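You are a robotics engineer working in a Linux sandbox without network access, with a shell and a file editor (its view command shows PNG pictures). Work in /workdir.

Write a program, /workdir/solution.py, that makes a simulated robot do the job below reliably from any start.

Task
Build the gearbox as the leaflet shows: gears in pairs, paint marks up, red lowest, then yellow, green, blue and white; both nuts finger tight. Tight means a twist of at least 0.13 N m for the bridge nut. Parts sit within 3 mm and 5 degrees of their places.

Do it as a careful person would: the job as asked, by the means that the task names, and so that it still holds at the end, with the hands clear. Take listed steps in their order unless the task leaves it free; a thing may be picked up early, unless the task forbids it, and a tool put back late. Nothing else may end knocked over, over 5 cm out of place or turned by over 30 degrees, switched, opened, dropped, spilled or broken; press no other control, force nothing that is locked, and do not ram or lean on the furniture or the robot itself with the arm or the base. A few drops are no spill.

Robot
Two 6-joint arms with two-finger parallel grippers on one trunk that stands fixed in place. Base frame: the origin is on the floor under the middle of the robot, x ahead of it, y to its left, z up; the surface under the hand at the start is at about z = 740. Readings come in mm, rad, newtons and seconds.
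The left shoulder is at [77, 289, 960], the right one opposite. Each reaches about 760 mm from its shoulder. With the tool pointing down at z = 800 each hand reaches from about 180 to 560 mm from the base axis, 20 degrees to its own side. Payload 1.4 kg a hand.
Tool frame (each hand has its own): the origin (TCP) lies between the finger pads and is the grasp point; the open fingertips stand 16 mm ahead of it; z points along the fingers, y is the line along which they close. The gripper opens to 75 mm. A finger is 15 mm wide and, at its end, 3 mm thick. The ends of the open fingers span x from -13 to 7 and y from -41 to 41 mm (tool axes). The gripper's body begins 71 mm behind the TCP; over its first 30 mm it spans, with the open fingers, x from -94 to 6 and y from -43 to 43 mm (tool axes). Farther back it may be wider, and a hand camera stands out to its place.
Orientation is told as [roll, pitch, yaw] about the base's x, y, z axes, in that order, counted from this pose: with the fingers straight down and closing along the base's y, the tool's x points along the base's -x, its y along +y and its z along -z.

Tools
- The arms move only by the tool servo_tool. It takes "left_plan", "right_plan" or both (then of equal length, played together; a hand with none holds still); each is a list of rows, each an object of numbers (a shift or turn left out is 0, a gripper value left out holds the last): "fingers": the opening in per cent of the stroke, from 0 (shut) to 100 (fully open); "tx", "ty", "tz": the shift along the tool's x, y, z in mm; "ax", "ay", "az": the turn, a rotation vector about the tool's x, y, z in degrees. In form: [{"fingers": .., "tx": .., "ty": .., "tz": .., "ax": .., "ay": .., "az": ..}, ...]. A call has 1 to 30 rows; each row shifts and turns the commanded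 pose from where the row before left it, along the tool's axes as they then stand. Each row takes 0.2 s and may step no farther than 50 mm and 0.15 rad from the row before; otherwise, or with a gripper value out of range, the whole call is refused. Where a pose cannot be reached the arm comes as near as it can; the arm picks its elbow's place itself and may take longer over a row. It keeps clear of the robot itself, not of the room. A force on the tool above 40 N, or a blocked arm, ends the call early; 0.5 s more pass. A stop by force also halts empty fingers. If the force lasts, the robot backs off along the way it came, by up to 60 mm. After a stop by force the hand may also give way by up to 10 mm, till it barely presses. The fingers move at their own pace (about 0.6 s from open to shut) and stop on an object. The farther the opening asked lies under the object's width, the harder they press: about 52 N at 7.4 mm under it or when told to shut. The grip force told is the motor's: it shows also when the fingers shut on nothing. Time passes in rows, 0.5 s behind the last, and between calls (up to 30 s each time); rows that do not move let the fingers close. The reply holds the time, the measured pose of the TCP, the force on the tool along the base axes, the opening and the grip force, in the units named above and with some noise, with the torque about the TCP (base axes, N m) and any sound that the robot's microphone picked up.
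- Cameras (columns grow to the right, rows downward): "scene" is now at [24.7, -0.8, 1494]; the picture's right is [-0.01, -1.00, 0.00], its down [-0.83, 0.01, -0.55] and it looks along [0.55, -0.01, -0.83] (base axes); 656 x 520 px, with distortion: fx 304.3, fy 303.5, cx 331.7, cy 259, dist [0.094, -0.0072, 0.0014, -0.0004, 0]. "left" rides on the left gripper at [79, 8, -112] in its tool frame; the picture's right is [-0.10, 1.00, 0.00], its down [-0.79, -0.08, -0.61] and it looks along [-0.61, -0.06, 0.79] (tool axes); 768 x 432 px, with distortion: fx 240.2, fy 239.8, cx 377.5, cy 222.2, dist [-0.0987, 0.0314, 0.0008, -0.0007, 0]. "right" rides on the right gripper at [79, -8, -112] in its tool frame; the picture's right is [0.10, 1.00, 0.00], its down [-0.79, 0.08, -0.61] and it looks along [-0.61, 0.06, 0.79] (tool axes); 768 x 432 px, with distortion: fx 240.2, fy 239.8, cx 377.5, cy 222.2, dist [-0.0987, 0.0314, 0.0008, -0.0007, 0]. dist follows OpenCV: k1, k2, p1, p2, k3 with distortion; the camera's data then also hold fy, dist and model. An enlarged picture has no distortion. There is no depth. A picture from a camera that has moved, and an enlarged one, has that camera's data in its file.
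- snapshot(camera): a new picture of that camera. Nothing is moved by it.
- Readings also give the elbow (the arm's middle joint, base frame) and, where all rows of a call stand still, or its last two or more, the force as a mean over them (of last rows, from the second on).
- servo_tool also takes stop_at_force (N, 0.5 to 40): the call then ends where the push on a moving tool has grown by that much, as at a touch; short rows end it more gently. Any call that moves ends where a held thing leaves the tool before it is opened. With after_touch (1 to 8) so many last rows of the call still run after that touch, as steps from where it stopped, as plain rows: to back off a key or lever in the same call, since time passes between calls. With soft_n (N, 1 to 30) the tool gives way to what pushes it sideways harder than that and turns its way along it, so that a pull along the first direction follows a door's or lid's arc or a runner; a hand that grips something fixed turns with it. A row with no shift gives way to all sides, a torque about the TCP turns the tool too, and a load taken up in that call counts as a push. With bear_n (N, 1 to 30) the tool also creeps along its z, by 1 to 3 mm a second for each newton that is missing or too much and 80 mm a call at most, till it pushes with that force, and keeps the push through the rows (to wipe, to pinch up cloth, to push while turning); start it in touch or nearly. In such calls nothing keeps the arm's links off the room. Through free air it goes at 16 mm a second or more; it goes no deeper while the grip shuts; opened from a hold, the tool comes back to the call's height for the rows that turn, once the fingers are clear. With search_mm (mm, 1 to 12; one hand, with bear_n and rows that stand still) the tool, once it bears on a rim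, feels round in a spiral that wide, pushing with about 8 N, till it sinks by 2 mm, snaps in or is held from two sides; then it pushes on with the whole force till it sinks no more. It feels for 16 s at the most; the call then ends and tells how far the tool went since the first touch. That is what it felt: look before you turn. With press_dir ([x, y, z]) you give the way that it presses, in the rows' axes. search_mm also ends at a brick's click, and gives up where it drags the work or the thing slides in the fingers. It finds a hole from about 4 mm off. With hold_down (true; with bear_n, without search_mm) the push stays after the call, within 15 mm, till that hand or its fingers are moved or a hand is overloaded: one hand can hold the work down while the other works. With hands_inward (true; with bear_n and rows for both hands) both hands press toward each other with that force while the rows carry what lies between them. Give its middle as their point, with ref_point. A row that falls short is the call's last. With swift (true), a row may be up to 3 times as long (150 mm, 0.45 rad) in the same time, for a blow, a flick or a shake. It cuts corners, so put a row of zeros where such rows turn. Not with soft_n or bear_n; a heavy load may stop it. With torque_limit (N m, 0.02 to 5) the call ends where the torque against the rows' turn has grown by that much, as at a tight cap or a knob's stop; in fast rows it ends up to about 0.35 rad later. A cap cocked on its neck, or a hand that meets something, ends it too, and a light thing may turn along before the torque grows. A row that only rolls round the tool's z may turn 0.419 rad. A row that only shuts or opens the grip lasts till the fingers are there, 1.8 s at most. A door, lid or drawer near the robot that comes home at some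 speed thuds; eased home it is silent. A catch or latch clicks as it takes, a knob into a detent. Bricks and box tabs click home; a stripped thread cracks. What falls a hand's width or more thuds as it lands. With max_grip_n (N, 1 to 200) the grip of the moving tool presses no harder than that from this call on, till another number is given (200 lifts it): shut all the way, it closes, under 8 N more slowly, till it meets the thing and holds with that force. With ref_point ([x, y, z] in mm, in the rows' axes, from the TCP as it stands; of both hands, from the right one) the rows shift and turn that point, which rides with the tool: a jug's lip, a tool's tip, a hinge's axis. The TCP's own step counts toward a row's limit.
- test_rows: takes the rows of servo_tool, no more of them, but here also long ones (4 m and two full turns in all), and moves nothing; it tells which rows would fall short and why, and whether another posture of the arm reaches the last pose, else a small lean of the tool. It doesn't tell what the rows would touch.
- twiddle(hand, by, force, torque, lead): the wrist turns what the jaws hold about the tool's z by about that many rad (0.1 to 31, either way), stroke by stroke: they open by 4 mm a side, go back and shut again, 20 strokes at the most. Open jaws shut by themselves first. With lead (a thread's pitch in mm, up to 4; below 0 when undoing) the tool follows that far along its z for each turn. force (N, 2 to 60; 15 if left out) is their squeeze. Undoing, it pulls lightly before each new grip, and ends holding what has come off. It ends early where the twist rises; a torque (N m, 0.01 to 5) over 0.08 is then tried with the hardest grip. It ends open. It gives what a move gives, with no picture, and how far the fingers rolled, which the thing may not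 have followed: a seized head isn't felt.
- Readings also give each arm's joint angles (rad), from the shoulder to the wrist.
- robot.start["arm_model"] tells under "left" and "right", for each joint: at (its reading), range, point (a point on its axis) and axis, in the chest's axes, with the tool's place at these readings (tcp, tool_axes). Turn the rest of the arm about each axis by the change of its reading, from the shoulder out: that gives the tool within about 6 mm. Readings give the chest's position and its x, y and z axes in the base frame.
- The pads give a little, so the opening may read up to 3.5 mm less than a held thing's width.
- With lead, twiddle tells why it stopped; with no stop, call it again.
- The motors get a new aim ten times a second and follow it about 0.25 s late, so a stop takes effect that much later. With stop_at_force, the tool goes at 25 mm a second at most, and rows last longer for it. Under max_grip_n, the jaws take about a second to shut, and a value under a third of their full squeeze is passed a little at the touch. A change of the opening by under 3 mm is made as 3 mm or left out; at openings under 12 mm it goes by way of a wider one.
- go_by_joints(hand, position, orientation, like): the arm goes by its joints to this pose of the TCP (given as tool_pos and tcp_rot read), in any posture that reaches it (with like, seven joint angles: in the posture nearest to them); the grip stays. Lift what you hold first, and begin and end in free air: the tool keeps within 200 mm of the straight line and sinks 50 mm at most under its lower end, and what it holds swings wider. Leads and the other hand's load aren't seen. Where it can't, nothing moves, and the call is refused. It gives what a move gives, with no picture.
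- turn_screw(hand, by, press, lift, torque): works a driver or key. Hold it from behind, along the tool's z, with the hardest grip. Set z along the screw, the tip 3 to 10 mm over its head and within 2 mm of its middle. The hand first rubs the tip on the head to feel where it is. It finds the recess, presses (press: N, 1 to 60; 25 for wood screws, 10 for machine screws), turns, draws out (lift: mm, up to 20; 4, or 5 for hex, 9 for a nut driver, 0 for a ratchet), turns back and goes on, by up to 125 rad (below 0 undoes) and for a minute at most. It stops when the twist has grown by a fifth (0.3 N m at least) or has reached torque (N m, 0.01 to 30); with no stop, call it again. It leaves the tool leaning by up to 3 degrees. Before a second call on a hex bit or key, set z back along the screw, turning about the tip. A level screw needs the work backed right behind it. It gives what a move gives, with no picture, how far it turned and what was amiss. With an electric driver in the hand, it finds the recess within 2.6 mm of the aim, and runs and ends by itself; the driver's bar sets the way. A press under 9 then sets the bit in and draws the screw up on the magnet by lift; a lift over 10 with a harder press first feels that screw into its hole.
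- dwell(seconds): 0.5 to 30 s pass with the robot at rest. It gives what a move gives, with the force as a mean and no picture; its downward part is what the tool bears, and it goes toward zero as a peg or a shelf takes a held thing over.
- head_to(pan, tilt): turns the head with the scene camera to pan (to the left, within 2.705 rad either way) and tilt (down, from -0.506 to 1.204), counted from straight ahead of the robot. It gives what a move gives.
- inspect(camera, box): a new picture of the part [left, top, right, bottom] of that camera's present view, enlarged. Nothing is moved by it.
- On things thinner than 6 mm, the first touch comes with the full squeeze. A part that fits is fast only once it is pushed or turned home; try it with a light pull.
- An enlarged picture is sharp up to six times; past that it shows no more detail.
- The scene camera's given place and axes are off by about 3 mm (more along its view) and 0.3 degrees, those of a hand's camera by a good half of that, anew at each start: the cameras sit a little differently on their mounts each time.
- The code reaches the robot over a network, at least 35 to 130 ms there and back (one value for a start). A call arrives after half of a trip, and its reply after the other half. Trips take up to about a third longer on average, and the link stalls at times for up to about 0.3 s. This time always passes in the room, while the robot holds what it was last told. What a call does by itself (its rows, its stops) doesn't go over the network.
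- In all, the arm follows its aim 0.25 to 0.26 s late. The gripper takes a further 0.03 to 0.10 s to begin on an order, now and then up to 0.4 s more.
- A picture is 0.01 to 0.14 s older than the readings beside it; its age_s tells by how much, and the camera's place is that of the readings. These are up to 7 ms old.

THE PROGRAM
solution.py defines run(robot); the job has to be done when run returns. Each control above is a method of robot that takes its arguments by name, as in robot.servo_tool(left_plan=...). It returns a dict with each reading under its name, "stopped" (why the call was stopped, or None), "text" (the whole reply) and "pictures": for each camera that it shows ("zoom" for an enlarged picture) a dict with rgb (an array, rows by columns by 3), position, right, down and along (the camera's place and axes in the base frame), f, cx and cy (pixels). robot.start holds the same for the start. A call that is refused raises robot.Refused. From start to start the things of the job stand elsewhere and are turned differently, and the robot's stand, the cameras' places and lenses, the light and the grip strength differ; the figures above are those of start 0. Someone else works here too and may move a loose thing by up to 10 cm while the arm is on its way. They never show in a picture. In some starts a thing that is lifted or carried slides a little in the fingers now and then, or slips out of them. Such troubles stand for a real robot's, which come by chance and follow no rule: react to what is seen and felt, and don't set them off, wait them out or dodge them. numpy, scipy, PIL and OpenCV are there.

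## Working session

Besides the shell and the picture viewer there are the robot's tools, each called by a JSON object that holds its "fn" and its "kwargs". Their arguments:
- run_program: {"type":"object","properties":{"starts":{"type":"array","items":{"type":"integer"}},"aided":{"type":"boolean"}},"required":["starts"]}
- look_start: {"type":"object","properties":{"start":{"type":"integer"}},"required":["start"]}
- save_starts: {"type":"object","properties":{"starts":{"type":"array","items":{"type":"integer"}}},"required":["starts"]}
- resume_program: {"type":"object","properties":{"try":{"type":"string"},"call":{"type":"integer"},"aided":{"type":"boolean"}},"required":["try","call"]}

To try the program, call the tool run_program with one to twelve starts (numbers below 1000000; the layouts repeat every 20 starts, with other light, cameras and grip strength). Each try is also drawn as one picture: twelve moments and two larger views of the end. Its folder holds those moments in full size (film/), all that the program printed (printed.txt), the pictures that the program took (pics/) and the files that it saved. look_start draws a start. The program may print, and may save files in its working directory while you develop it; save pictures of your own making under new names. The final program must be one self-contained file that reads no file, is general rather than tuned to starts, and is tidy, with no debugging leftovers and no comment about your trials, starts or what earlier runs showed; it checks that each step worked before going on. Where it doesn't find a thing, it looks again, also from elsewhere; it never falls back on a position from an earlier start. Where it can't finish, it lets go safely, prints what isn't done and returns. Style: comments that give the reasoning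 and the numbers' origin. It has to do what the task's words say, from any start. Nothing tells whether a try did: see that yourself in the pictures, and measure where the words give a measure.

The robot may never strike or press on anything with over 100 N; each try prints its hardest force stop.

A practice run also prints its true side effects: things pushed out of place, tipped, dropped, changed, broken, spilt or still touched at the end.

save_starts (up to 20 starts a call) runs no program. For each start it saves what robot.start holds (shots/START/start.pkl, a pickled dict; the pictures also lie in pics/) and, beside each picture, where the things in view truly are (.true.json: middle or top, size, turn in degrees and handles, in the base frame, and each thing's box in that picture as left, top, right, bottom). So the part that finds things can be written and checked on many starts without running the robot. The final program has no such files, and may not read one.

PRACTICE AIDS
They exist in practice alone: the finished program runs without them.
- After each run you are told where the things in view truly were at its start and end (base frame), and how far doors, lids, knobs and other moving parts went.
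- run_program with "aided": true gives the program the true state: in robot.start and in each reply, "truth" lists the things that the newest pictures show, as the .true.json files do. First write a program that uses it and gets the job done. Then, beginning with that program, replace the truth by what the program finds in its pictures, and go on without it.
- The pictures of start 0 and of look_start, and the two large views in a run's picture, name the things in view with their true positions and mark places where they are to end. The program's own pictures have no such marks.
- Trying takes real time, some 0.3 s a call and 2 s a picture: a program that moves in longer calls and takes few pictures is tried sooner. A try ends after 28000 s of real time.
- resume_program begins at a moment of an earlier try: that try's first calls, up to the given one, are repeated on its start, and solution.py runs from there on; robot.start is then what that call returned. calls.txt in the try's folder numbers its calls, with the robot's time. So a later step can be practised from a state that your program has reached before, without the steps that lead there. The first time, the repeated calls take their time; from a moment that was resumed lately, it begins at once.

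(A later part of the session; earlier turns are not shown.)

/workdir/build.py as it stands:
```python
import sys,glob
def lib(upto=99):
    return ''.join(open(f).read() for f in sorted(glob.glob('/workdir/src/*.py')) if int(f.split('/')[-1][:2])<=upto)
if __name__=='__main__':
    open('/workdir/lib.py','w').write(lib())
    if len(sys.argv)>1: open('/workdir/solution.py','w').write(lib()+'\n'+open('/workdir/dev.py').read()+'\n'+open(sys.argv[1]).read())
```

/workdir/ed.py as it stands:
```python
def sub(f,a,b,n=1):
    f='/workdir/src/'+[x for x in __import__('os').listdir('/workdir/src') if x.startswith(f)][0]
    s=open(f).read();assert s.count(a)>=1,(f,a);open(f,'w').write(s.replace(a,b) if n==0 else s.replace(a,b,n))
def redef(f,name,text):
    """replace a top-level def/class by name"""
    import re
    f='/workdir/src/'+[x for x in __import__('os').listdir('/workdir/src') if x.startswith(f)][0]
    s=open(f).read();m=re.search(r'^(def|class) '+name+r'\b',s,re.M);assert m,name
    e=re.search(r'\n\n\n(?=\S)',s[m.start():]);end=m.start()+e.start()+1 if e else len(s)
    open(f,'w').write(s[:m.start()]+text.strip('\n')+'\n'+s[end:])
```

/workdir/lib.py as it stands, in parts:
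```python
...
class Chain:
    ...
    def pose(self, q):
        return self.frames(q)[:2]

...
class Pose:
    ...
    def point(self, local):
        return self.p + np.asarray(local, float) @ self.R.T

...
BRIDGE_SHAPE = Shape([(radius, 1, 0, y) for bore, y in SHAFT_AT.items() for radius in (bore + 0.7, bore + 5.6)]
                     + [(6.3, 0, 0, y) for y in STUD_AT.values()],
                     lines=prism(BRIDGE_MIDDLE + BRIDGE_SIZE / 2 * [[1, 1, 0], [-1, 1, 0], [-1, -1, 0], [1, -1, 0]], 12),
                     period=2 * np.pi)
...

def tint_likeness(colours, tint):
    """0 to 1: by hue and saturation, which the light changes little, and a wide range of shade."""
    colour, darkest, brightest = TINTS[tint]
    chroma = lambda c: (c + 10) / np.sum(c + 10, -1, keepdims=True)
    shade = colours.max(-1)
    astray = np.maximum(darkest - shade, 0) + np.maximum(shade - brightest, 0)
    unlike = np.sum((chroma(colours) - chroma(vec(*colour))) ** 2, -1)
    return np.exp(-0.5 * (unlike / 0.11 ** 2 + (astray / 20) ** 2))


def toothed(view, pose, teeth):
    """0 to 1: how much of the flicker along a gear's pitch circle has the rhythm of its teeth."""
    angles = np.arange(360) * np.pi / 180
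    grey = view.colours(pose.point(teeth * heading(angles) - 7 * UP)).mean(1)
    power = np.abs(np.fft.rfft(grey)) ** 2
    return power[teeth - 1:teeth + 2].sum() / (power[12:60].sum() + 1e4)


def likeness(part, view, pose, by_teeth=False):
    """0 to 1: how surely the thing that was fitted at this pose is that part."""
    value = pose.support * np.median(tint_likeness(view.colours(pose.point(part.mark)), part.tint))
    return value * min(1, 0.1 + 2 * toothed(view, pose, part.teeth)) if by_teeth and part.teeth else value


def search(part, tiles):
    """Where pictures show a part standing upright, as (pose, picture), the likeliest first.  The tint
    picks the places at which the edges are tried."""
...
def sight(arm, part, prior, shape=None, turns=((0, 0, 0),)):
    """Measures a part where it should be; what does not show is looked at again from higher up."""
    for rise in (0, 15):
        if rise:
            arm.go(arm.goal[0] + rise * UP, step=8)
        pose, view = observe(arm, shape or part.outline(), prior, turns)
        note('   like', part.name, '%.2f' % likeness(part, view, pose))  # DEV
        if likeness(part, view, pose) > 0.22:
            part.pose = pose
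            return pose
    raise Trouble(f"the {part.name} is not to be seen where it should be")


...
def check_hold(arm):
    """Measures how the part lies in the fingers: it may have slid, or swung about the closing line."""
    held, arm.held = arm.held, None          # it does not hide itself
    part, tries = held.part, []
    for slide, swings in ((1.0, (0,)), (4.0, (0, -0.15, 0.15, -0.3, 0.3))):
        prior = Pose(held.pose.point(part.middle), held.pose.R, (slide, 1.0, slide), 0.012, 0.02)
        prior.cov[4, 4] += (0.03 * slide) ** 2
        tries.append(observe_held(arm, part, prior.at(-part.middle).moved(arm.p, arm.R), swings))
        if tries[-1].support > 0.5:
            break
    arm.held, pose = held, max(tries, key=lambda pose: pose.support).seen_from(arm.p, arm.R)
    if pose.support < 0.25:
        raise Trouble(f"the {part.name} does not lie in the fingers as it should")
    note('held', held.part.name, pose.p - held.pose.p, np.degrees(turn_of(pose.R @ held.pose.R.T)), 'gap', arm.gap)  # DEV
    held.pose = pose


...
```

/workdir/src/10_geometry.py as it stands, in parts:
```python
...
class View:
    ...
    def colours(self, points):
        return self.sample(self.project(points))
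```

```bash
cd /workdir && cat src/70_* src/75_* src/90_*
```

```text
# ------------------------------------------------------------------------------------------------
# The leaflet's steps.  Each returns the arm that did it, with its hand just over the part.
# ------------------------------------------------------------------------------------------------
def sight_fixed(arm, part, shape=None):
    """Measures a part of the gearbox anew: the base is loose, and each arm errs in its own way."""
    return sight(arm, part, Pose(at_height(part.pose.p, part.level), shift=(3.5, 3.5, 1), tilt=0.008), shape)


def halo(point, radius):
    return point + radius * heading(np.arange(8) * np.pi / 4)


def nudges(R):
    """Offsets for repeated tries: a camera errs most along its line of sight."""
    return np.outer((0, 0, 2, -2, 3.5), unit(R[:, 0] * [1, 1, 0]))


def set_shaft(bench, shaft):
    """Stands a shaft in its bearing, 25 mm deep."""
    over = lambda height: shaft.onto.pose.p + (SHAFT_LENGTH + height) * UP
    arm, R_pick, R = plan(bench, shaft, over(0), (35, 0, -26))
    pick(bench, arm, shaft, upright_grip(shaft, R_pick), lift=45)
    for nudge in nudges(R):
        bench.travel(arm, *arm.held.tool_for(over(38), R))
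        sight(arm, shaft.onto, Pose(at_height(shaft.onto.pose.p, BEARING_TOP), shift=(4, 4, 0.5), tilt=0.005))
        check_hold(arm)
        line_up(arm, over(0) + nudge, R, 12, 5)
        if lower(arm, over(-13) + nudge, R, 3) < 8:
            break
        arm.go(*arm.held.tool_for(over(38), R), step=8)
        check_hold(arm)
    else:
        raise Trouble(f"the {shaft.name} does not enter its bearing")
    lower(arm, over(-25), R, 4)
    release(arm, 50)
    return arm


def thread_ring(bench, ring):
    """Puts a collar, gear or sleeve onto its shaft."""
    shaft = ring.onto
    # Heights of the ring's top over the shaft's: where it clears the studs, and where it is let go
    # to slide the rest of the way, since the gripper's body would come down on the shafts and posts.
    high, low = ring.height + 22, max(ring.level + 1 - SHAFT_TOP, -50)
    arm, R_pick, R = plan(bench, ring, shaft.pose.p, (high, 0, low))
    pick(bench, arm, ring, upright_grip(ring, R_pick), lift=25)
    for nudge in nudges(R):
        bench.travel(arm, *vantage(bench, arm, shaft.pose.p + high * UP, R, halo(shaft.pose.p, shaft.bore + 4)))
        top = sight_fixed(arm, shaft).p
        check_hold(arm)
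        arm.go(*arm.held.tool_for(top + (high - 4) * UP, R), step=15, learn=0.6)
        line_up(arm, top + nudge, R, ring.height + 11, ring.height + 4)
        if lower(arm, top + nudge + max(low, ring.height - 18) * UP, R, 3) < 11:
            break
        arm.go(*arm.held.tool_for(top + high * UP, R), step=8)
    else:
        raise Trouble(f"the {ring.name} does not go onto its shaft")
    lower(arm, top + low * UP, R, 8)
    release(arm, ring.height + 12 - low)
    return arm


def bar_grip(pose, way, lean, skew=0.0):
    """Where the tool goes to take the bridge across its middle, facing its small bush (way 1) or
    its large one (-1).  The jaws turn it into line with a hand that comes askew."""
    x, y, _ = way * pose.R[:, 1]
    R = tool_axes(np.arctan2(y, x) + skew, lean)
    return pose.point(BRIDGE_MIDDLE - 10.7 * UP) - R @ FINGER_CORNER, R


def skew_opening(skew):
    """The pads touch the bridge over 18 mm; 5 mm are left free on each side."""
    return (BRIDGE_SIZE[0] + 18 * abs(np.sin(skew))) / np.cos(skew) + 10


def plan_bridge(bench, seat):
    """An arm and a grip that reach both the bridge and its seat, with as little skew as will do."""
    bridge, options = bench.kit.bridge, []
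    others = bench.cylinders(bridge)
    for arm, lean in product(bench.arms, (0.55, 0.65, 0.75)):
        # The hand comes from its own side; the wrist cannot turn it round.
        way = 1 if arm.side * seat.R[1, 1] < 0 else -1
        if clearance(arm, column(bar_grip(seat, way, lean), (50, 0)), 54, others) < 0:
            continue
        for skew in np.arange(-0.45, 0.46, 0.075):
            turned = bridge.pose.at(BRIDGE_MIDDLE)
            turned.R = turn(skew * UP) @ turned.R
            room = min(ROOMY, distance(placed(points_of(bridge), turned.point(-BRIDGE_MIDDLE), turned.R), others),
                       clearance(arm, column(bar_grip(bridge.pose, way, lean, skew), (HOVER, 15, 0)),
                                 skew_opening(skew), others))
            options.append((room - 20 * abs(skew) - 3 * lean, room, arm, way, lean, skew))
    if not options or max(option[1] for option in options) < 0:
        raise Trouble("no hand has room and reach for the bridge")
    note('plan', max(options, key=lambda option: option[0]))  # DEV
    return max((option for option in options if option[1] >= 0), key=lambda option: option[0])[2:]


def lower_bridge(arm, seat, height):
    """Sends the bridge to this height over its seat; returns at what height its higher end is seen."""
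    lower(arm, seat.p + height * UP, seat.R @ arm.held.pose.R.T, 3)
    check_hold(arm)
    leads = arm.held.part.leads
    note('height', (arm.held.pose.moved(arm.p, arm.R).point(leads) - seat.point(leads))[:, 2])  # DEV
    return np.max((arm.held.pose.moved(arm.p, arm.R).point(leads) - seat.point(leads))[:, 2])


def set_bridge(bench, bridge):
    """Lays the bridge over the studs and shafts."""
    seat, rise = bench.seat(bridge), STUD_TOP - SHOULDER
    arm, way, lean, skew = plan_bridge(bench, seat)
    pick(bench, arm, bridge, lambda pose: bar_grip(pose, way, lean, skew), 35, skew_opening(skew))
    axes = lambda: seat.R @ arm.held.pose.R.T
    for _ in range(4):
        tips = np.vstack([halo(stud.pose.p, 10) for stud in bench.kit.studs])
        bench.travel(arm, *vantage(bench, arm, seat.p + (rise + 18) * UP, axes(), tips))
        for stud in bench.kit.studs:
            sight_fixed(arm, stud)
        note('studs apart', norm(bench.kit.studs[0].pose.p - bench.kit.studs[1].pose.p))  # DEV
        seat = bench.seat(bridge)
        check_hold(arm)
        arm.go(*arm.held.tool_for(seat.p + (rise + 16) * UP, axes()), step=15, learn=0.6)
        line_up(arm, seat.p, axes(), rise + 11, rise + 4)
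        # It has to pass the studs' tips freely.  The shafts may lean and bind in the bushes; the soft
        # arm pushes with some 0.3 N for each mm that it is sent under the seat.
        if lower_bridge(arm, seat, rise - 9) < rise - 4 and any(
                lower_bridge(arm, seat, height) < 2.5 for height in (-3, -15, -28)):
            break
        arm.go(*arm.held.tool_for(seat.p + (rise + 18) * UP, axes()), step=5)
    else:
        raise Trouble("the bridge does not go onto its seat")
    arm.go(*arm.held.tool_for(seat.p, axes()), step=5)
    release(arm, HOVER)
    return arm


# ------------------------------------------------------------------------------------------------
# The nuts.  At the studs' height the wrist cannot point straight down, which twiddle would need, so
# the leaning hand swings round the stud, a third of a turn at a time.
# ------------------------------------------------------------------------------------------------
SWING = 2 * np.pi / 3 + 0.1      # with a little to spare, so that each stroke finds a pair of flats
NUT_TRAVEL = 9.0                 # from where the threads meet to the bridge
# Stops on torque count what lies beyond the joints' friction.  0.13 N m is asked; the jaws would be
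# wedged open by the nut's corners at about 0.6.
TOUCH_TORQUE, TIGHT_TORQUE = 0.15, 0.35


def plan_strokes(bench, nut):
    """An arm, the least lean at which it can swing round a stud, and the yaw where a swing begins."""
    others, yaws = bench.cylinders(nut), np.arange(-2.2, 2.21, 0.1)
    span = int(np.ceil(SWING / 0.1)) + 3
    for lean, arm in product(LEANS, bench.arms):
        free = [clearance(arm, column(grip_pose(nut, tool_axes(yaw, lean), nut.onto.pose.p), (25, -3)),
                          nut.width + 10, others) > 2 for yaw in yaws]
        middles = yaws[np.convolve(free, np.ones(span), "same") == span]
        if len(middles):
            note('plan', arm.name, lean, np.degrees(middles[[0, -1]]))  # DEV
            return arm, lean, np.median(middles) + SWING / 2
    raise Trouble("no hand can swing round the stud")


def pass_over(bench, nut, taker, lean):
    """Has the other hand bring a nut to a spot where the taker reaches it."""
    others = bench.cylinders(nut)
    for point in sorted(free_spots(bench, nut), key=lambda point: abs(point[1])):
        if approach(taker, nut, lean, others, point)[0] > 6:
            arm, R_pick, R = plan(bench, nut, point, (HOVER, 0))
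            pick(bench, arm, nut, upright_grip(nut, R_pick), lift=25)
            set_down(bench, arm, point, R)
            return bench.park(arm)
    raise Trouble(f"there is no spot to pass the {nut.name} over")


def start_nut(bench, nut):
    """Puts a nut on the tip of its stud, which goes 6 mm into it before the threads meet."""
    stud, (arm, lean, yaw) = nut.onto, plan_strokes(bench, nut)
    if approach(arm, nut, lean, bench.cylinders(nut))[0] < 0:
        pass_over(bench, nut, arm, lean)
    room, R_pick = approach(arm, nut, lean, bench.cylinders(nut))
    if room < 0:
        raise Trouble(f"the {arm.name} hand has no room to take the {nut.name}")
    pick(bench, arm, nut, upright_grip(nut, R_pick), lift=25)
    R = tool_axes(yaw - 0.1, lean)
    for nudge in nudges(R) / 2:
        bench.travel(arm, *vantage(bench, arm, stud.pose.p + 25 * UP, R, halo(stud.pose.p, 8)))
        top = sight_fixed(arm, stud, STUD_TIP).p
        check_hold(arm)
        arm.go(*arm.held.tool_for(top + 25 * UP, R), step=15, learn=0.6)
        line_up(arm, top + nudge + NUT_HEIGHT * UP, R, 9, 3)
        if lower(arm, top + nudge + 4 * UP, R, 2) > 4.5:
            feel(arm, 2)
        check_hold(arm)
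        pose = arm.held.pose.moved(arm.p, arm.R)
        note('nut on', pose.p - top, np.degrees(turn_of(pose.R)))  # DEV
        if pose.p[2] < top[2] + NUT_HEIGHT - 4 and pose.axis[2] > np.cos(0.1):
            break
        arm.go(*arm.held.tool_for(top + 25 * UP, R), step=5)
    else:
        raise Trouble(f"the {nut.name} does not go onto its stud")
    release(arm, 20)
    return arm


def stroke(arm, nut, lean, last, torque, pace):
    """Turns the gripped nut clockwise to this yaw of the hand, at `pace` rad a row, bearing down a
    little.  Returns how far the hand got, and whether the torque stopped it."""
    first = yaw_of(arm.goal[1])
    count = min(int((first - last) / pace) + 1, 24)          # one call: each has its own zero torque
    turns = min(first - last, count * pace) * np.arange(1, count + 1) / count
    stopped = False
    try:
        arm.follow([grip_pose(nut, tool_axes(first - angle, lean), nut.pose.p - (1 + PITCH * angle / (2 * np.pi)) * UP)
                    for angle in turns], torque_limit=torque)
    except Trouble as trouble:
        stopped = "torque" in str(trouble)
    angle = first - yaw_of(arm.R)
    nut.pose = Pose(nut.pose.p - PITCH * angle / (2 * np.pi) * UP, turn(-angle * UP) @ nut.pose.R)
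    note('stroke %.0f' % np.degrees(angle), arm.torque, arm.gap, arm.reply['stopped'])  # DEV
    return angle, stopped


def regrip(arm, nut, lean, yaw):
    """Swings the open hand back round a nut on its stud to this yaw, and takes it by the next flats."""
    def swing_back():
        first, last = yaw_of(arm.goal[1]), yaw - (yaw - yaw_of(nut.pose.R)) % nut.shape.period
        arm.follow([grip_pose(nut, tool_axes(first + t * (last - first), lean), nut.pose.p)
                    for t in eased(int(abs(last - first) / 0.12) + 1)], learn=0.5)

    swing_back()
    p, _ = grip_pose(nut, arm.goal[1], sight(arm, nut, Pose(nut.pose.p, nut.pose.R, 1.5, 0.03, 0.1)).p)
    if abs(wrap(yaw_of(nut.pose.R) - yaw_of(arm.R), nut.shape.period)) > 0.12:
        swing_back()
    else:
        arm.goal = p, arm.goal[1]
    arm.settle(2)
    arm.set_fingers(0)
    if not nut.width - 4 < arm.gap < nut.width + 3:
        raise Trouble(f"the fingers did not get hold of the {nut.name}")


def tighten(bench, nut):
    """Screws a nut down its stud, and tightens it."""
    arm, lean, yaw = plan_strokes(bench, nut)
    R = tool_axes(yaw - 0.5, lean)
    bench.travel(arm, *grip_pose(nut, R, nut.pose.p + 20 * UP), opening=nut.width + 10)
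    arm.go(*grip_pose(nut, R, sight(arm, nut, Pose(nut.pose.p, nut.pose.R, 2.5, 0.02, 0.1)).p), step=5, learn=0.6)
    # The way down takes 18 strokes.  Once the nut has touched, slow strokes tighten it, till one is
    # stopped by the torque after hardly more than the pads' and the wrist's give.
    seat, touched = bench.seat(nut).p[2], False
    for _ in range(36):
        regrip(arm, nut, lean, yaw)
        note('nut', nut.pose.p - nut.onto.pose.p, np.degrees(turn_of(nut.pose.R)))  # DEV
        slow = touched and nut.pose.p[2] < seat + 3
        angle, stopped = stroke(arm, nut, lean, yaw - SWING, *((TIGHT_TORQUE, 0.03) if slow else (TOUCH_TORQUE, 0.1)))
        arm.set_fingers(nut.width + 10)
        if slow and stopped and angle < 0.6:
            break
        touched = slow or stopped
    else:
        raise Trouble(f"the {nut.name} does not get tight")
    arm.go(arm.goal[0] + HOVER * UP, step=10)
    bench.park(arm)


# ------------------------------------------------------------------------------------------------
# The job, with its checks, and what is done when a step goes wrong.
# ------------------------------------------------------------------------------------------------
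ATTEMPTS = 6


def check_place(bench, arm, part):
    """Makes sure by sight that a part sits in its place; a nut may be anywhere on the thread."""
    part.pose, is_nut = bench.seat(part), part in bench.kit.nuts
    play, spins = (NUT_TRAVEL / 2, np.arange(-2, 4) * np.pi / 18) if is_nut else (0.0, [0.0])
    prior = Pose(part.pose.p + play * UP, part.pose.R, (2, 2, 1.5 + play / 2), 0.015, 0.5 if is_nut else 0.02)
    pose = sight(arm, part, prior, part.seated, np.outer(spins, UP))
    note('seated', pose.p - bench.seat(part).p, np.degrees(turn_of(pose.R)))  # DEV
    if abs(pose.p[2] - prior.p[2]) > 3 + play:
        raise Trouble(f"the {part.name} does not sit down in its place")
    part.placed = True


def build(bench, part):
    kit = bench.kit
    if not part.placed:
        bench.survey()
        if not part.pose:
            raise Trouble(f"the {part.name} is not to be found")
        put = (set_shaft if part in kit.shafts else thread_ring if part in kit.rings
               else start_nut if part in kit.nuts else set_bridge)
        arm = put(bench, part)
        check_place(bench, arm, part)
        bench.park(arm)
    if part in kit.nuts:
        tighten(bench, part)


def withdraw(bench, arm):
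    """Gets a hand out of the work, and what it still holds back to where it was taken."""
    arm.rest()
    arm.goal = arm.p, arm.R
    if arm.held and arm.gap < arm.held.part.width - 4:
        arm.held, arm.posture.load = None, 0.0
    if not arm.held:
        if norm(arm.p - arm.parking[0]) < 40:
            return arm.anchor()
        arm.set_fingers(arm.gap + 10)
    # Straight up till all is clear; toward the shoulder as well where the arm is too short for that.
    ways = (arm.p + up * UP - back * heading(arm.bearing_of(arm.p)) for back in (0, 25) for up in range(25, 151, 25))
    arm.go(next((p for p in ways if clearance(arm, [(p, arm.R)], arm.gap, *bench.around(arm), bend=0.4) > 8),
                arm.p + 25 * UP), step=8)
    if arm.held:
        set_down(bench, arm, arm.held.part.pose.p, arm.held.taken)
    bench.park(arm)


def overlook(bench, point):
    """Takes the nearer hand over a point of the gearbox, and returns its arm."""
    point = at_height(point, STUD_TOP + HOVER)
    arm = min(bench.arms, key=lambda arm: norm(arm.parking[0] - point))
    for lean in LEANS:
        room, yaw = best_yaw(arm, yaws_round(arm.bearing_of(point)), lambda yaw: [(point, tool_axes(yaw, lean))],
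                             STROKE, bench.cylinders(), at_height(point, BEARING_TOP))
        if room > 6:
            bench.travel(arm, point, tool_axes(yaw, lean), opening=STROKE)
            return arm
    raise Trouble("no hand can look at the gearbox")


def recover(bench, part):
    """Clears the hands away after a trouble.  A part that was lost near its place may have got there."""
    place = bench.seat(part).point(part.middle) if bench.calibrated else None
    arrived = bench.calibrated and any(norm((arm.p - place)[:2]) < 80 for arm in bench.arms)
    for arm in bench.arms:
        withdraw(bench, arm)
    if arrived or bench.calibrated and not part.pose:
        part.placed, arm = False, overlook(bench, place)
        try:
            check_place(bench, arm, part)
        except Trouble:
            part.pose = None
        bench.park(arm)


def let_go(bench, arm):
    """Leaves the work for good.  What cannot be put back is lowered till it rests on something."""
    with suppress(Trouble):
        withdraw(bench, arm)
    if arm.held:
        with suppress(Trouble):
            while arm.p[2] < arm.goal[0][2] + 6 and arm.goal[0][2] > MAT:
                arm.go(arm.goal[0] - 8 * UP, step=4)
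        with suppress(Trouble):
            release(arm, HOVER)


def run(robot):
    work(Bench(robot))


def work(bench, first=0):
    for index, part in enumerate(bench.kit.order):
        if index < first: continue  # DEV
        for attempt in range(ATTEMPTS):
            note('==', index, part.name, '%.0f' % time.process_time())  # DEV
            checkpoint(bench, 'cp')  # DEV
            try:
                if attempt:
                    recover(bench, part)
                if not bench.calibrated:
                    bench.prepare()
                build(bench, part)
                break
            except Trouble as trouble:
                note('TROUBLE', trouble, [(arm.p, arm.gap) for arm in bench.arms], part.pose and part.pose.p)  # DEV
                print(f"{part.name}: {trouble}"[:110])
        else:
            for arm in bench.arms:
                let_go(bench, arm)
            print("Not done:", ", ".join(part.name for part in bench.kit.order[index:]))
            return
    print("The gearbox is built, and both nuts are tight.")
```

```bash
cd /workdir && cat stats.py && grep -n "like.*\(collar\|bridge\|sleeve\)" runs/039_start2/log.txt runs/039_start1/log.txt && grep -n -A32 "== 16" runs/039_start2/log.txt | cut -c1-170
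```

```text
import sys,glob,re,collections
for d in sorted(sum((glob.glob(f'runs/{a}*') for a in sys.argv[1:]),[])):
    try: L=open(d+'/log.txt').read().split('\n')
    except FileNotFoundError: continue
    like=collections.defaultdict(list);step=''
    ev=[];lu=[];lw=0
    for i,l in enumerate(L):
        if l.startswith('=='): step=l.split()[1]
        if l.startswith('   like'):
            n=' '.join(l.split()[1:-1]);k=[w for w in('stud','nut','gear','collar','sleeve','bridge','bearing','shaft') if w in n][0]
            like[k+('*' if L[i+1].startswith('seated') else '')].append(float(l.split()[-1]))
        if l.startswith('TROUBLE'): ev.append(f'T{step}:'+('slip' if 'left the tool' in l else l[8:60]))
        if l.startswith('there') and not l.endswith('[]') and step!='0': ev.append(f'gone{step}:'+l[l.index('gone')+5:])
        if l.startswith('line_up'): lu.append(step)
        if l.startswith('   feel'): ev.append('feel'+step)
        if l.startswith('held'):
            v=[float(x) for x in re.findall(r'-?\d+\.?\d*',l[l.index('['):l.index('gap')])]
            if max(map(abs,v[:3]))>3 or max(map(abs,v[3:]))>3: ev.append(f'slid{step}:{v}')
    rep={s:c for s,c in collections.Counter(lu).items() if c>1}
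    print(d[5:],'min like',' '.join(f'{k}:{min(v):.2f}' for k,v in like.items() if min(v)<0.4),'| retries',rep,'| strokes',sum(l.startswith('stroke') for l in L),'|',' '.join(ev[:9]))
runs/039_start2/log.txt:97:   like thin collar 0.64
runs/039_start2/log.txt:110:   like thin collar 0.47
runs/039_start2/log.txt:117:   like thick collar 0.70
runs/039_start2/log.txt:130:   like thick collar 0.51
runs/039_start2/log.txt:370:   like thin sleeve 0.76
runs/039_start2/log.txt:383:   like thin sleeve 0.43
runs/039_start2/log.txt:390:   like thick sleeve 0.65
runs/039_start2/log.txt:403:   like thick sleeve 0.59
runs/039_start2/log.txt:410:   like bridge 0.30
runs/039_start2/log.txt:438:   like bridge 0.25
runs/039_start1/log.txt:96:   like thin collar 0.68
runs/039_start1/log.txt:109:   like thin collar 0.27
runs/039_start1/log.txt:116:   like thick collar 0.64
runs/039_start1/log.txt:129:   like thick collar 0.47
405:== 16 bridge 112
406-checkpoint cp1057
407-there 0.60 0.55 0.54 0.56 gone []
408-plan (np.float64(2.0751067146397197), 11.825106714639723, <<run_path>.Arm object at 0x7f53d8339e80>, -1, 0.75, np.float64(0.37500000000000017))
409-  obs 117 0.61 [604.14 -52.68 763.28] d [ 0.56  3.99 -0.73] [0.01 0.11 0.22] t 1074
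410-   like bridge 0.30
411-   at err [-1.   -0.63 -0.74] rot [ 0.2   0.11 -0.03] F [ 1.  -0.6  1.3] gap 64.5
412-  obs 118 0.22 [566.27  66.93 788.24] d [ 1.57 -1.19  1.49] [  -0.7     3.04 -158.61] t 1084
413-  obs 119 0.53 [ 643.6  -117.86  783.13] d [4.53 1.33 2.6 ] [ 1.37  0.04 22.73] t 1084
414-  obs 120 0.46 [569.68  56.7  787.04] d [  4.87 -11.32   0.13] [  -1.13    3.72 -158.58] t 1084
415-  obs 121 0.63 [ 646.48 -129.22  781.09] d [4.   0.12 3.62] [ 1.45  0.23 22.57] t 1084
416-held bridge [-9.03  1.87 10.15] [-0.93  0.32 -0.35] gap 43.4
417-vantage [-20. -60.  10.]
418-  obs 122 0.65 [481.98  67.33 926.07] d [ 3.32 -0.73  0.07] [-0.02  0.01 -0.  ] t 1096
419-   like stud by the thin shaft 0.65
420-  obs 123 0.50 [ 481.76 -132.8   926.44] d [ 2.79 -0.85  0.44] [-0.03  0.14 -0.  ] t 1096
421-   like stud by the thick shaft 0.50
422-studs apart 200.12303427661942
423-  obs 124 0.67 [419.21  87.71 964.46] d [ 0.58 -1.57  0.32] [  -0.14    2.18 -179.91] t 1096
424-  obs 125 0.76 [ 417.85 -111.95  956.74] d [-1.6   0.29 -2.88] [ 2.33  0.18 -0.38] t 1096
425-held bridge [ 2.02 -0.57  4.  ] [0.55 2.29 0.21] gap 43.2
426-line_up 0.6 at 37
427-   lower err [ 0.15 -0.23  1.27] rot [-0.14  0.14  0.16] F [-2.2 -0.3 -2.1] gap 43.2
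428-  obs 126 0.84 [481.79  66.63 929.48] d [-0.11 -0.45 -0.66] [  -0.66   -0.37 -179.93] t 1106
429-  obs 127 0.81 [ 482.16 -133.44  930.58] d [ 0.14 -0.08  0.27] [-0.38  0.35  0.1 ] t 1106
430-held bridge [-0.1  -0.07  0.63] [ 0.14 -0.24 -0.16] gap 43.2
431-height [18.69 20.01]
432-   lower err [-0.35 -0.77  3.5 ] rot [-0.24  0.22  0.07] F [ 0.6  1.2 -1.2] gap 43.2
433-  obs 128 0.68 [481.42  66.44 910.8 ] d [-0.09 -0.09  0.07] [  0.58   0.21 179.91] t 1110
434-  obs 129 0.79 [ 481.41 -133.62  911.37] d [ 0.3  -0.06  0.09] [-0.18  0.21 -0.01] t 1110
435-held bridge [-0.14  0.01  0.12] [ 0.02  0.02 -0.  ] gap 43.2
436-height [0.18 0.8 ]
437-  obs 130 0.72 [481.55 -57.12 909.7 ] d [-0.29  0.56 -0.87] [-0.43  0.06 -0.12] t 1116
```

```bash
cd /workdir && sed -n 106,111p runs/039_start1/log.txt | cut -c1-150; cat showlog.py; sed -n 1,40p plot.py; cat off.py | head -30
```

```text
   lower err [ 0.29 -0.25  2.57] rot [ 0.01 -0.2  -0.04] F [ 2.8 -3.   1.1] gap 31.6
   lower err [-0.11 -0.14  3.2 ] rot [-0.24 -0.36  0.22] F [ 0.9 -0.7  0.4] gap 31.6
  obs 40 0.27 [481.72  11.09 789.33] d [-2.56 -1.09  0.11] [-0.1  -0.25 -0.05] t 356
   like thin collar 0.27
seated [-2.56 -1.09  0.11] [-0.1  -0.25 -0.05]
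== 3 thick collar 52
import sys,glob,cv2
from plot import grid
F=sorted(glob.glob(sys.argv[1]+'/obs/*.jpg'));print(len(F))
sel=[]
for a in sys.argv[2:]:
    if '-' in a: x,y=map(int,a.split('-'));sel+=range(x,y+1)
    else: sel.append(int(a))
grid([cv2.imread(F[i-1]) for i in sel if i<=len(F)],4)
import numpy as np, cv2
COL=[(200,0,0),(0,0,220),(0,150,0),(0,140,220),(160,0,160),(90,90,90)]
def panel(series,w=300,h=240,title='',line=False):
    im=np.full((h,w,3),255,np.uint8)
    X=np.concatenate([s[0] for s in series]);Y=np.concatenate([s[1] for s in series])
    x0,x1,y0,y1=X.min(),X.max()+1e-9,Y.min(),Y.max()+1e-9
    f=lambda x,y:(int(10+(x-x0)/(x1-x0)*(w-20)),int(h-20-(y-y0)/(y1-y0)*(h-50)))
    if x0<0<x1: cv2.line(im,f(0,y0),f(0,y1),(200,200,200))
    if y0<0<y1: cv2.line(im,f(x0,0),f(x1,0),(200,200,200))
    for s,c in zip(series,COL*4):
        p=[f(x,y) for x,y in zip(*s)]
        for a in p: cv2.circle(im,a,2,c,-1)
        if line: cv2.polylines(im,[np.array(p)],False,c)
    cv2.putText(im,'%s y %.3g..%.3g'%(title,y0,y1),(4,14),0,0.45,(0,0,0));cv2.putText(im,'x %.3g..%.3g'%(x0,x1),(4,h-4),0,0.45,(0,0,0))
    cv2.rectangle(im,(0,0),(w-1,h-1),(0,0,0))
    return im
def grid(ims,cols,out='/workdir/pics/m.png'):
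    h=max(i.shape[0] for i in ims);w=max(i.shape[1] for i in ims)
    ims=[cv2.copyMakeBorder(i,0,h-i.shape[0],0,w-i.shape[1],0) for i in ims]
    ims=list(ims)+[0*ims[0]]*((-len(ims))%cols)
    cv2.imwrite(out,np.vstack([np.hstack(ims[i:i+cols]) for i in range(0,len(ims),cols)]))
exec(open('/workdir/lib.py').read()+open('/workdir/dev.py').read())
import glob,json,sys
from plot import *
def bgr(v): return (v.rgb if hasattr(v,'rgb') else np.clip(v,0,255).astype(np.uint8))[...,::-1].copy()
def last(name): return sorted(glob.glob('/workdir/runs/*/'+name))[-1]
TRUE={t['name']:t for t in json.load(open('/workdir/shots/0/pics/000_scene.true.json'))['things']}
def draw(im,v,P,col=(255,0,255),closed=False,s=1):
    uv=(v.project(P)+0.5)*s-0.5
    cv2.polylines(im,[np.int32(np.round(uv.reshape(-1,2)*16))],closed,col,1,cv2.LINE_AA,4)
def circ(c,r,n=60): return np.array(c,float)+r*heading(np.linspace(0,2*np.pi,n))
```

```bash
cd /workdir && python3 showlog.py runs/039_start1 40 45 && ls runs/039_start1 runs/039_start1/pics | head -30
```

```text
99
runs/039_start1:
calls.txt
cp1.pkl
cp1020.pkl
cp1084.pkl
cp248.pkl
cp316.pkl
cp365.pkl
cp413.pkl
cp461.pkl
cp512.pkl
cp562.pkl
cp610.pkl
cp657.pkl
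cp708.pkl
cp757.pkl
cp807.pkl
cp828.pkl
cp885.pkl
cp952.pkl
film
film.png
log.txt
obs
pics
printed.txt
solution.py

runs/039_start1/pics:
000_left.json
```

View /workdir/pics/m.png

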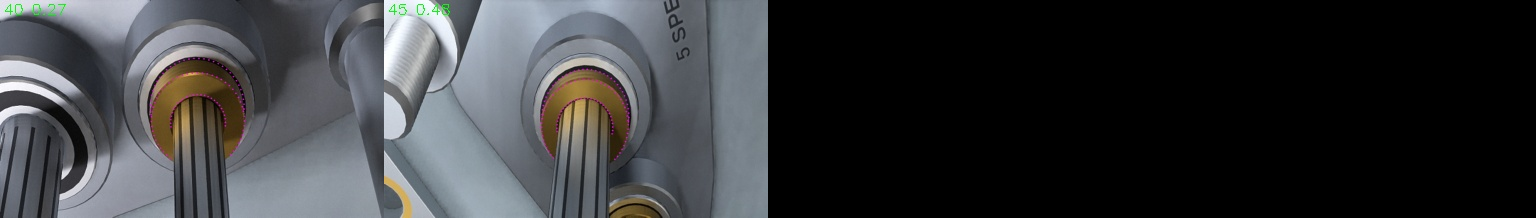

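```bash
cd /workdir && cat > p4.py <<'EOF'
from ed import *
redef('50','likeness','''
def likeness(part, view, pose, by_teeth=False):
    """0 to 1: how surely the thing that was fitted at this pose is that part."""
    if part.shape is BRIDGE_SHAPE:       # its outline is its own, and its bushes turn pale in glare
        return pose.support
    value = pose.support * np.median(tint_likeness(view.colours(pose.point(part.mark)), part.tint))
    return value * min(1, 0.1 + 2 * toothed(view, pose, part.teeth)) if by_teeth and part.teeth else value
''')
sub('50','''    for rise in (0, 15):
        if rise:''','''    for rise, enough in ((0, 0.25), (15, 0.15)):     # a part gives 0.3 to 0.8, an empty place under 0.1
        if rise:''')
sub('50','if likeness(part, view, pose) > 0.22:','if likeness(part, view, pose) > enough:')
sub('65','''    for slide, swings in ((1.0, (0,)), (4.0, (0, -0.15, 0.15, -0.3, 0.3))):
''','''    for slide, swings in ((1.0, (0,)), (4.0, (0, -0.15, 0.15, -0.3, 0.3)), (8.0, (0, -0.2, 0.2, -0.45, 0.45))):
''')
EOF
python3 p4.py && python3 build.py e0.py && rm -f KEEP; df -h /workdir | tail -1; du -sh runs
```

```text
/dev/vda        252G  3.9G   78G   5% /
2.3G	runs
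```

{"fn": "run_program", "kwargs": {"starts": [41,42,47,48,49,51]}}

```text
start 41: the program ran to its end; ended at 1981 s after 1066 calls; force stops 0; side effects: none; picture: runs/040_start41/film.png
truly, at the start (base frame, mm): thin gear shaft middle [590.0, 225.0, 829.0], turned -90.0 degrees; small thrust collar middle [360.0, 65.0, 756.0], turned -90.0 degrees; red marked bright gear middle [495.0, 240.0, 761.0], turned -90.0 degrees; yellow marked bright gear middle [375.0, 150.0, 761.0], turned -90.0 degrees; green marked bright gear middle [585.0, 150.0, 761.0], turned -90.0 degrees; blue marked bright gear middle [485.0, 160.0, 761.0], turned -90.0 degrees; white marked bright gear middle [390.0, 250.0, 761.0], turned -90.0 degrees; small shaft sleeve middle [355.0, 0.0, 758.0], turned -90.0 degrees; thick gear shaft middle [590.0, -295.0, 829.0], turned -90.0 degrees; large thrust collar middle [360.0, -125.0, 756.0], turned -90.0 degrees; red marked dark gear middle [375.0, -225.0, 761.0], turned -90.0 degrees; yellow marked dark gear middle [510.0, -355.0, 761.0], turned -90.0 degrees; green marked dark gear middle [490.0, -235.0, 761.0], turned -90.0 degrees; blue marked dark gear middle [395.0, -345.0, 761.0], turned -90.0 degrees; white marked dark gear middle [587.0, -210.0, 761.0], turned -90.0 degrees; large shaft sleeve middle [355.0, -60.0, 758.0], turned -90.0 degrees
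truly, at the end (base frame, mm): thin gear shaft middle [476.0, 7.0, 834.0], turned -117.0 degrees; small thrust collar middle [476.0, 7.0, 786.0], turned -59.0 degrees; red marked bright gear middle [476.0, 7.0, 799.0], turned -88.0 degrees; yellow marked bright gear middle [476.0, 8.0, 818.0], turned -71.0 degrees; green marked bright gear middle [476.0, 7.0, 837.0], turned -80.0 degrees; blue marked bright gear middle [476.0, 7.0, 856.0], turned -79.0 degrees; white marked bright gear middle [476.0, 7.0, 875.0], turned -131.0 degrees; small shaft sleeve middle [476.0, 7.0, 891.0], turned -38.0 degrees; thick gear shaft middle [475.0, -55.0, 834.0], turned -60.0 degrees; large thrust collar middle [475.0, -55.0, 786.0], turned -61.0 degrees; red marked dark gear middle [476.0, -55.0, 799.0], turned -45.0 degrees; yellow marked dark gear middle [476.0, -55.0, 818.0], turned -25.0 degrees; green marked dark gear middle [476.0, -55.0, 837.0], turned -40.0 degrees; blue marked dark gear middle [476.0, -54.0, 856.0], turned -24.0 degrees; white marked dark gear middle [475.0, -54.0, 875.0], turned -41.0 degrees; large shaft sleeve middle [475.0, -54.0, 891.0], turned -113.0 degrees
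blue dark gear: the right arm was stopped: stopped in row 6 (right hand): the held thing left the tool; the co
The gearbox is built, and both nuts are tight.

start 42: the program ran to its end; ended at 1990 s after 1032 calls; force stops 0; side effects: none; picture: runs/040_start42/film.png
truly, at the start (base frame, mm): thin gear shaft middle [590.0, 225.0, 829.0], turned -90.0 degrees; small thrust collar middle [360.0, 65.0, 756.0], turned -90.0 degrees; red marked bright gear middle [495.0, 240.0, 761.0], turned -90.0 degrees; yellow marked bright gear middle [375.0, 150.0, 761.0], turned -90.0 degrees; green marked bright gear middle [585.0, 150.0, 761.0], turned -90.0 degrees; blue marked bright gear middle [485.0, 160.0, 761.0], turned -90.0 degrees; white marked bright gear middle [390.0, 250.0, 761.0], turned -90.0 degrees; small shaft sleeve middle [355.0, 0.0, 758.0], turned -90.0 degrees; thick gear shaft middle [590.0, -295.0, 829.0], turned -90.0 degrees; large thrust collar middle [360.0, -125.0, 756.0], turned -90.0 degrees; red marked dark gear middle [375.0, -225.0, 761.0], turned -90.0 degrees; yellow marked dark gear middle [510.0, -355.0, 761.0], turned -90.0 degrees; green marked dark gear middle [490.0, -235.0, 761.0], turned -90.0 degrees; blue marked dark gear middle [395.0, -345.0, 761.0], turned -90.0 degrees; white marked dark gear middle [587.0, -210.0, 761.0], turned -90.0 degrees; large shaft sleeve middle [355.0, -60.0, 758.0], turned -90.0 degrees
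truly, at the end (base frame, mm): thin gear shaft middle [475.0, 7.0, 834.0], turned -118.0 degrees; small thrust collar middle [476.0, 7.0, 786.0], turned -116.0 degrees; red marked bright gear middle [476.0, 7.0, 799.0], turned -89.0 degrees; yellow marked bright gear middle [475.0, 8.0, 818.0], turned -71.0 degrees; green marked bright gear middle [475.0, 8.0, 837.0], turned -66.0 degrees; blue marked bright gear middle [475.0, 7.0, 856.0], turned -79.0 degrees; white marked bright gear middle [475.0, 7.0, 875.0], turned -117.0 degrees; small shaft sleeve middle [475.0, 7.0, 891.0], turned -36.0 degrees; thick gear shaft middle [475.0, -55.0, 834.0], turned -60.0 degrees; large thrust collar middle [475.0, -55.0, 786.0], turned -61.0 degrees; red marked dark gear middle [475.0, -54.0, 799.0], turned -44.0 degrees; yellow marked dark gear middle [475.0, -55.0, 818.0], turned -81.0 degrees; green marked dark gear middle [475.0, -55.0, 837.0], turned -39.0 degrees; blue marked dark gear middle [476.0, -55.0, 856.0], turned -23.0 degrees; white marked dark gear middle [475.0, -54.0, 875.0], turned -40.0 degrees; large shaft sleeve middle [476.0, -55.0, 891.0], turned -41.0 degrees
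The gearbox is built, and both nuts are tight.

start 47: the program ran to its end; ended at 1960 s after 1078 calls; force stops 0; side effects: none; picture: runs/040_start47/film.png
truly, at the start (base frame, mm): thin gear shaft middle [590.0, 225.0, 829.0], turned -90.0 degrees; small thrust collar middle [360.0, 65.0, 756.0], turned -90.0 degrees; red marked bright gear middle [495.0, 240.0, 761.0], turned -90.0 degrees; yellow marked bright gear middle [375.0, 150.0, 761.0], turned -90.0 degrees; green marked bright gear middle [585.0, 150.0, 761.0], turned -90.0 degrees; blue marked bright gear middle [485.0, 160.0, 761.0], turned -90.0 degrees; white marked bright gear middle [390.0, 250.0, 761.0], turned -90.0 degrees; small shaft sleeve middle [355.0, 0.0, 758.0], turned -90.0 degrees; thick gear shaft middle [590.0, -295.0, 829.0], turned -90.0 degrees; large thrust collar middle [360.0, -125.0, 756.0], turned -90.0 degrees; red marked dark gear middle [375.0, -225.0, 761.0], turned -90.0 degrees; yellow marked dark gear middle [510.0, -355.0, 761.0], turned -90.0 degrees; green marked dark gear middle [490.0, -235.0, 761.0], turned -90.0 degrees; blue marked dark gear middle [395.0, -345.0, 761.0], turned -90.0 degrees; white marked dark gear middle [587.0, -210.0, 761.0], turned -90.0 degrees; large shaft sleeve middle [355.0, -60.0, 758.0], turned -90.0 degrees
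truly, at the end (base frame, mm): thin gear shaft middle [476.0, 8.0, 834.0], turned -117.0 degrees; small thrust collar middle [475.0, 8.0, 786.0], turned -116.0 degrees; red marked bright gear middle [475.0, 8.0, 799.0], turned -89.0 degrees; yellow marked bright gear middle [475.0, 8.0, 818.0], turned -71.0 degrees; green marked bright gear middle [476.0, 7.0, 837.0], turned -81.0 degrees; blue marked bright gear middle [476.0, 7.0, 856.0], turned -79.0 degrees; white marked bright gear middle [476.0, 7.0, 875.0], turned -145.0 degrees; small shaft sleeve middle [476.0, 8.0, 891.0], turned -128.0 degrees; thick gear shaft middle [475.0, -54.0, 834.0], turned -60.0 degrees; large thrust collar middle [475.0, -54.0, 786.0], turned -105.0 degrees; red marked dark gear middle [475.0, -54.0, 799.0], turned -44.0 degrees; yellow marked dark gear middle [475.0, -54.0, 818.0], turned -23.0 degrees; green marked dark gear middle [475.0, -54.0, 837.0], turned -39.0 degrees; blue marked dark gear middle [475.0, -54.0, 856.0], turned -23.0 degrees; white marked dark gear middle [475.0, -54.0, 875.0], turned -40.0 degrees; large shaft sleeve middle [475.0, -54.0, 891.0], turned -171.0 degrees
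bridge: the camera cannot see past the bridge
The gearbox is built, and both nuts are tight.

start 48: the program ran to its end; ended at 1969 s after 1036 calls; force stops 0; side effects: none; picture: runs/040_start48/film.png
truly, at the start (base frame, mm): thin gear shaft middle [590.0, 225.0, 829.0], turned -90.0 degrees; small thrust collar middle [360.0, 65.0, 756.0], turned -90.0 degrees; red marked bright gear middle [495.0, 240.0, 761.0], turned -90.0 degrees; yellow marked bright gear middle [375.0, 150.0, 761.0], turned -90.0 degrees; green marked bright gear middle [585.0, 150.0, 761.0], turned -90.0 degrees; blue marked bright gear middle [485.0, 160.0, 761.0], turned -90.0 degrees; white marked bright gear middle [390.0, 250.0, 761.0], turned -90.0 degrees; small shaft sleeve middle [355.0, 0.0, 758.0], turned -90.0 degrees; thick gear shaft middle [590.0, -295.0, 829.0], turned -90.0 degrees; large thrust collar middle [360.0, -125.0, 756.0], turned -90.0 degrees; red marked dark gear middle [375.0, -225.0, 761.0], turned -90.0 degrees; yellow marked dark gear middle [510.0, -355.0, 761.0], turned -90.0 degrees; green marked dark gear middle [490.0, -235.0, 761.0], turned -90.0 degrees; blue marked dark gear middle [395.0, -345.0, 761.0], turned -90.0 degrees; white marked dark gear middle [587.0, -210.0, 761.0], turned -90.0 degrees; large shaft sleeve middle [355.0, -60.0, 758.0], turned -90.0 degrees
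truly, at the end (base frame, mm): thin gear shaft middle [475.0, 8.0, 834.0], turned -117.0 degrees; small thrust collar middle [475.0, 8.0, 786.0], turned -115.0 degrees; red marked bright gear middle [475.0, 8.0, 799.0], turned -101.0 degrees; yellow marked bright gear middle [475.0, 8.0, 818.0], turned -70.0 degrees; green marked bright gear middle [475.0, 8.0, 837.0], turned -124.0 degrees; blue marked bright gear middle [476.0, 8.0, 856.0], turned -136.0 degrees; white marked bright gear middle [475.0, 8.0, 875.0], turned -74.0 degrees; small shaft sleeve middle [476.0, 8.0, 891.0], turned -94.0 degrees; thick gear shaft middle [475.0, -54.0, 834.0], turned -60.0 degrees; large thrust collar middle [475.0, -54.0, 786.0], turned -90.0 degrees; red marked dark gear middle [475.0, -54.0, 799.0], turned -44.0 degrees; yellow marked dark gear middle [475.0, -54.0, 818.0], turned -81.0 degrees; green marked dark gear middle [475.0, -53.0, 837.0], turned -39.0 degrees; blue marked dark gear middle [475.0, -53.0, 856.0], turned -23.0 degrees; white marked dark gear middle [475.0, -53.0, 875.0], turned -41.0 degrees; large shaft sleeve middle [475.0, -53.0, 891.0], turned -42.0 degrees
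red bright gear: the red bright gear is not to be seen where it should be
The gearbox is built, and both nuts are tight.

start 49: the program ran to its end; ended at 1955 s after 1053 calls; force stops 0; side effects: none; picture: runs/040_start49/film.png
truly, at the start (base frame, mm): thin gear shaft middle [590.0, 225.0, 829.0], turned -90.0 degrees; small thrust collar middle [360.0, 65.0, 756.0], turned -90.0 degrees; red marked bright gear middle [495.0, 240.0, 761.0], turned -90.0 degrees; yellow marked bright gear middle [375.0, 150.0, 761.0], turned -90.0 degrees; green marked bright gear middle [585.0, 150.0, 761.0], turned -90.0 degrees; blue marked bright gear middle [485.0, 160.0, 761.0], turned -90.0 degrees; white marked bright gear middle [390.0, 250.0, 761.0], turned -90.0 degrees; small shaft sleeve middle [355.0, 0.0, 758.0], turned -90.0 degrees; thick gear shaft middle [590.0, -295.0, 829.0], turned -90.0 degrees; large thrust collar middle [360.0, -125.0, 756.0], turned -90.0 degrees; red marked dark gear middle [375.0, -225.0, 761.0], turned -90.0 degrees; yellow marked dark gear middle [510.0, -355.0, 761.0], turned -90.0 degrees; green marked dark gear middle [490.0, -235.0, 761.0], turned -90.0 degrees; blue marked dark gear middle [395.0, -345.0, 761.0], turned -90.0 degrees; white marked dark gear middle [587.0, -210.0, 761.0], turned -90.0 degrees; large shaft sleeve middle [355.0, -60.0, 758.0], turned -90.0 degrees
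truly, at the end (base frame, mm): thin gear shaft middle [475.0, 7.0, 834.0], turned -118.0 degrees; small thrust collar middle [475.0, 8.0, 786.0], turned -117.0 degrees; red marked bright gear middle [475.0, 8.0, 799.0], turned -135.0 degrees; yellow marked bright gear middle [475.0, 8.0, 818.0], turned -114.0 degrees; green marked bright gear middle [475.0, 8.0, 837.0], turned -124.0 degrees; blue marked bright gear middle [475.0, 7.0, 856.0], turned -122.0 degrees; white marked bright gear middle [475.0, 7.0, 875.0], turned -103.0 degrees; small shaft sleeve middle [475.0, 7.0, 891.0], turned -22.0 degrees; thick gear shaft middle [475.0, -55.0, 834.0], turned -59.0 degrees; large thrust collar middle [475.0, -55.0, 786.0], turned -33.0 degrees; red marked dark gear middle [475.0, -55.0, 799.0], turned -44.0 degrees; yellow marked dark gear middle [475.0, -55.0, 818.0], turned -24.0 degrees; green marked dark gear middle [475.0, -55.0, 837.0], turned -40.0 degrees; blue marked dark gear middle [475.0, -54.0, 856.0], turned -23.0 degrees; white marked dark gear middle [475.0, -54.0, 875.0], turned -40.0 degrees; large shaft sleeve middle [475.0, -55.0, 891.0], turned -113.0 degrees
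The gearbox is built, and both nuts are tight.

start 51: the program ran to its end; ended at 2028 s after 1072 calls; force stops 0; side effects: none; picture: runs/040_start51/film.png
truly, at the start (base frame, mm): thin gear shaft middle [590.0, 225.0, 829.0], turned -90.0 degrees; small thrust collar middle [360.0, 65.0, 756.0], turned -90.0 degrees; red marked bright gear middle [495.0, 240.0, 761.0], turned -90.0 degrees; yellow marked bright gear middle [375.0, 150.0, 761.0], turned -90.0 degrees; green marked bright gear middle [585.0, 150.0, 761.0], turned -90.0 degrees; blue marked bright gear middle [485.0, 160.0, 761.0], turned -90.0 degrees; white marked bright gear middle [390.0, 250.0, 761.0], turned -90.0 degrees; small shaft sleeve middle [355.0, 0.0, 758.0], turned -90.0 degrees; thick gear shaft middle [590.0, -295.0, 829.0], turned -90.0 degrees; large thrust collar middle [360.0, -125.0, 756.0], turned -90.0 degrees; red marked dark gear middle [375.0, -225.0, 761.0], turned -90.0 degrees; yellow marked dark gear middle [510.0, -355.0, 761.0], turned -90.0 degrees; green marked dark gear middle [490.0, -235.0, 761.0], turned -90.0 degrees; blue marked dark gear middle [395.0, -345.0, 761.0], turned -90.0 degrees; white marked dark gear middle [587.0, -210.0, 761.0], turned -90.0 degrees; large shaft sleeve middle [355.0, -60.0, 758.0], turned -90.0 degrees
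truly, at the end (base frame, mm): thin gear shaft middle [475.0, 7.0, 834.0], turned -118.0 degrees; small thrust collar middle [475.0, 7.0, 786.0], turned -105.0 degrees; red marked bright gear middle [475.0, 7.0, 799.0], turned -132.0 degrees; yellow marked bright gear middle [475.0, 7.0, 818.0], turned -114.0 degrees; green marked bright gear middle [475.0, 7.0, 837.0], turned -126.0 degrees; blue marked bright gear middle [475.0, 7.0, 856.0], turned -122.0 degrees; white marked bright gear middle [475.0, 7.0, 875.0], turned -103.0 degrees; small shaft sleeve middle [475.0, 7.0, 891.0], turned -51.0 degrees; thick gear shaft middle [475.0, -55.0, 834.0], turned -60.0 degrees; large thrust collar middle [475.0, -55.0, 786.0], turned -61.0 degrees; red marked dark gear middle [475.0, -55.0, 799.0], turned -44.0 degrees; yellow marked dark gear middle [476.0, -55.0, 818.0], turned -24.0 degrees; green marked dark gear middle [475.0, -55.0, 837.0], turned -40.0 degrees; blue marked dark gear middle [476.0, -55.0, 856.0], turned -23.0 degrees; white marked dark gear middle [475.0, -55.0, 875.0], turned -40.0 degrees; large shaft sleeve middle [475.0, -55.0, 891.0], turned -42.0 degrees
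thin collar: the left arm was stopped: stopped in row 5 (left hand): the held thing left the tool; the command
The gearbox is built, and both nuts are tight.
```

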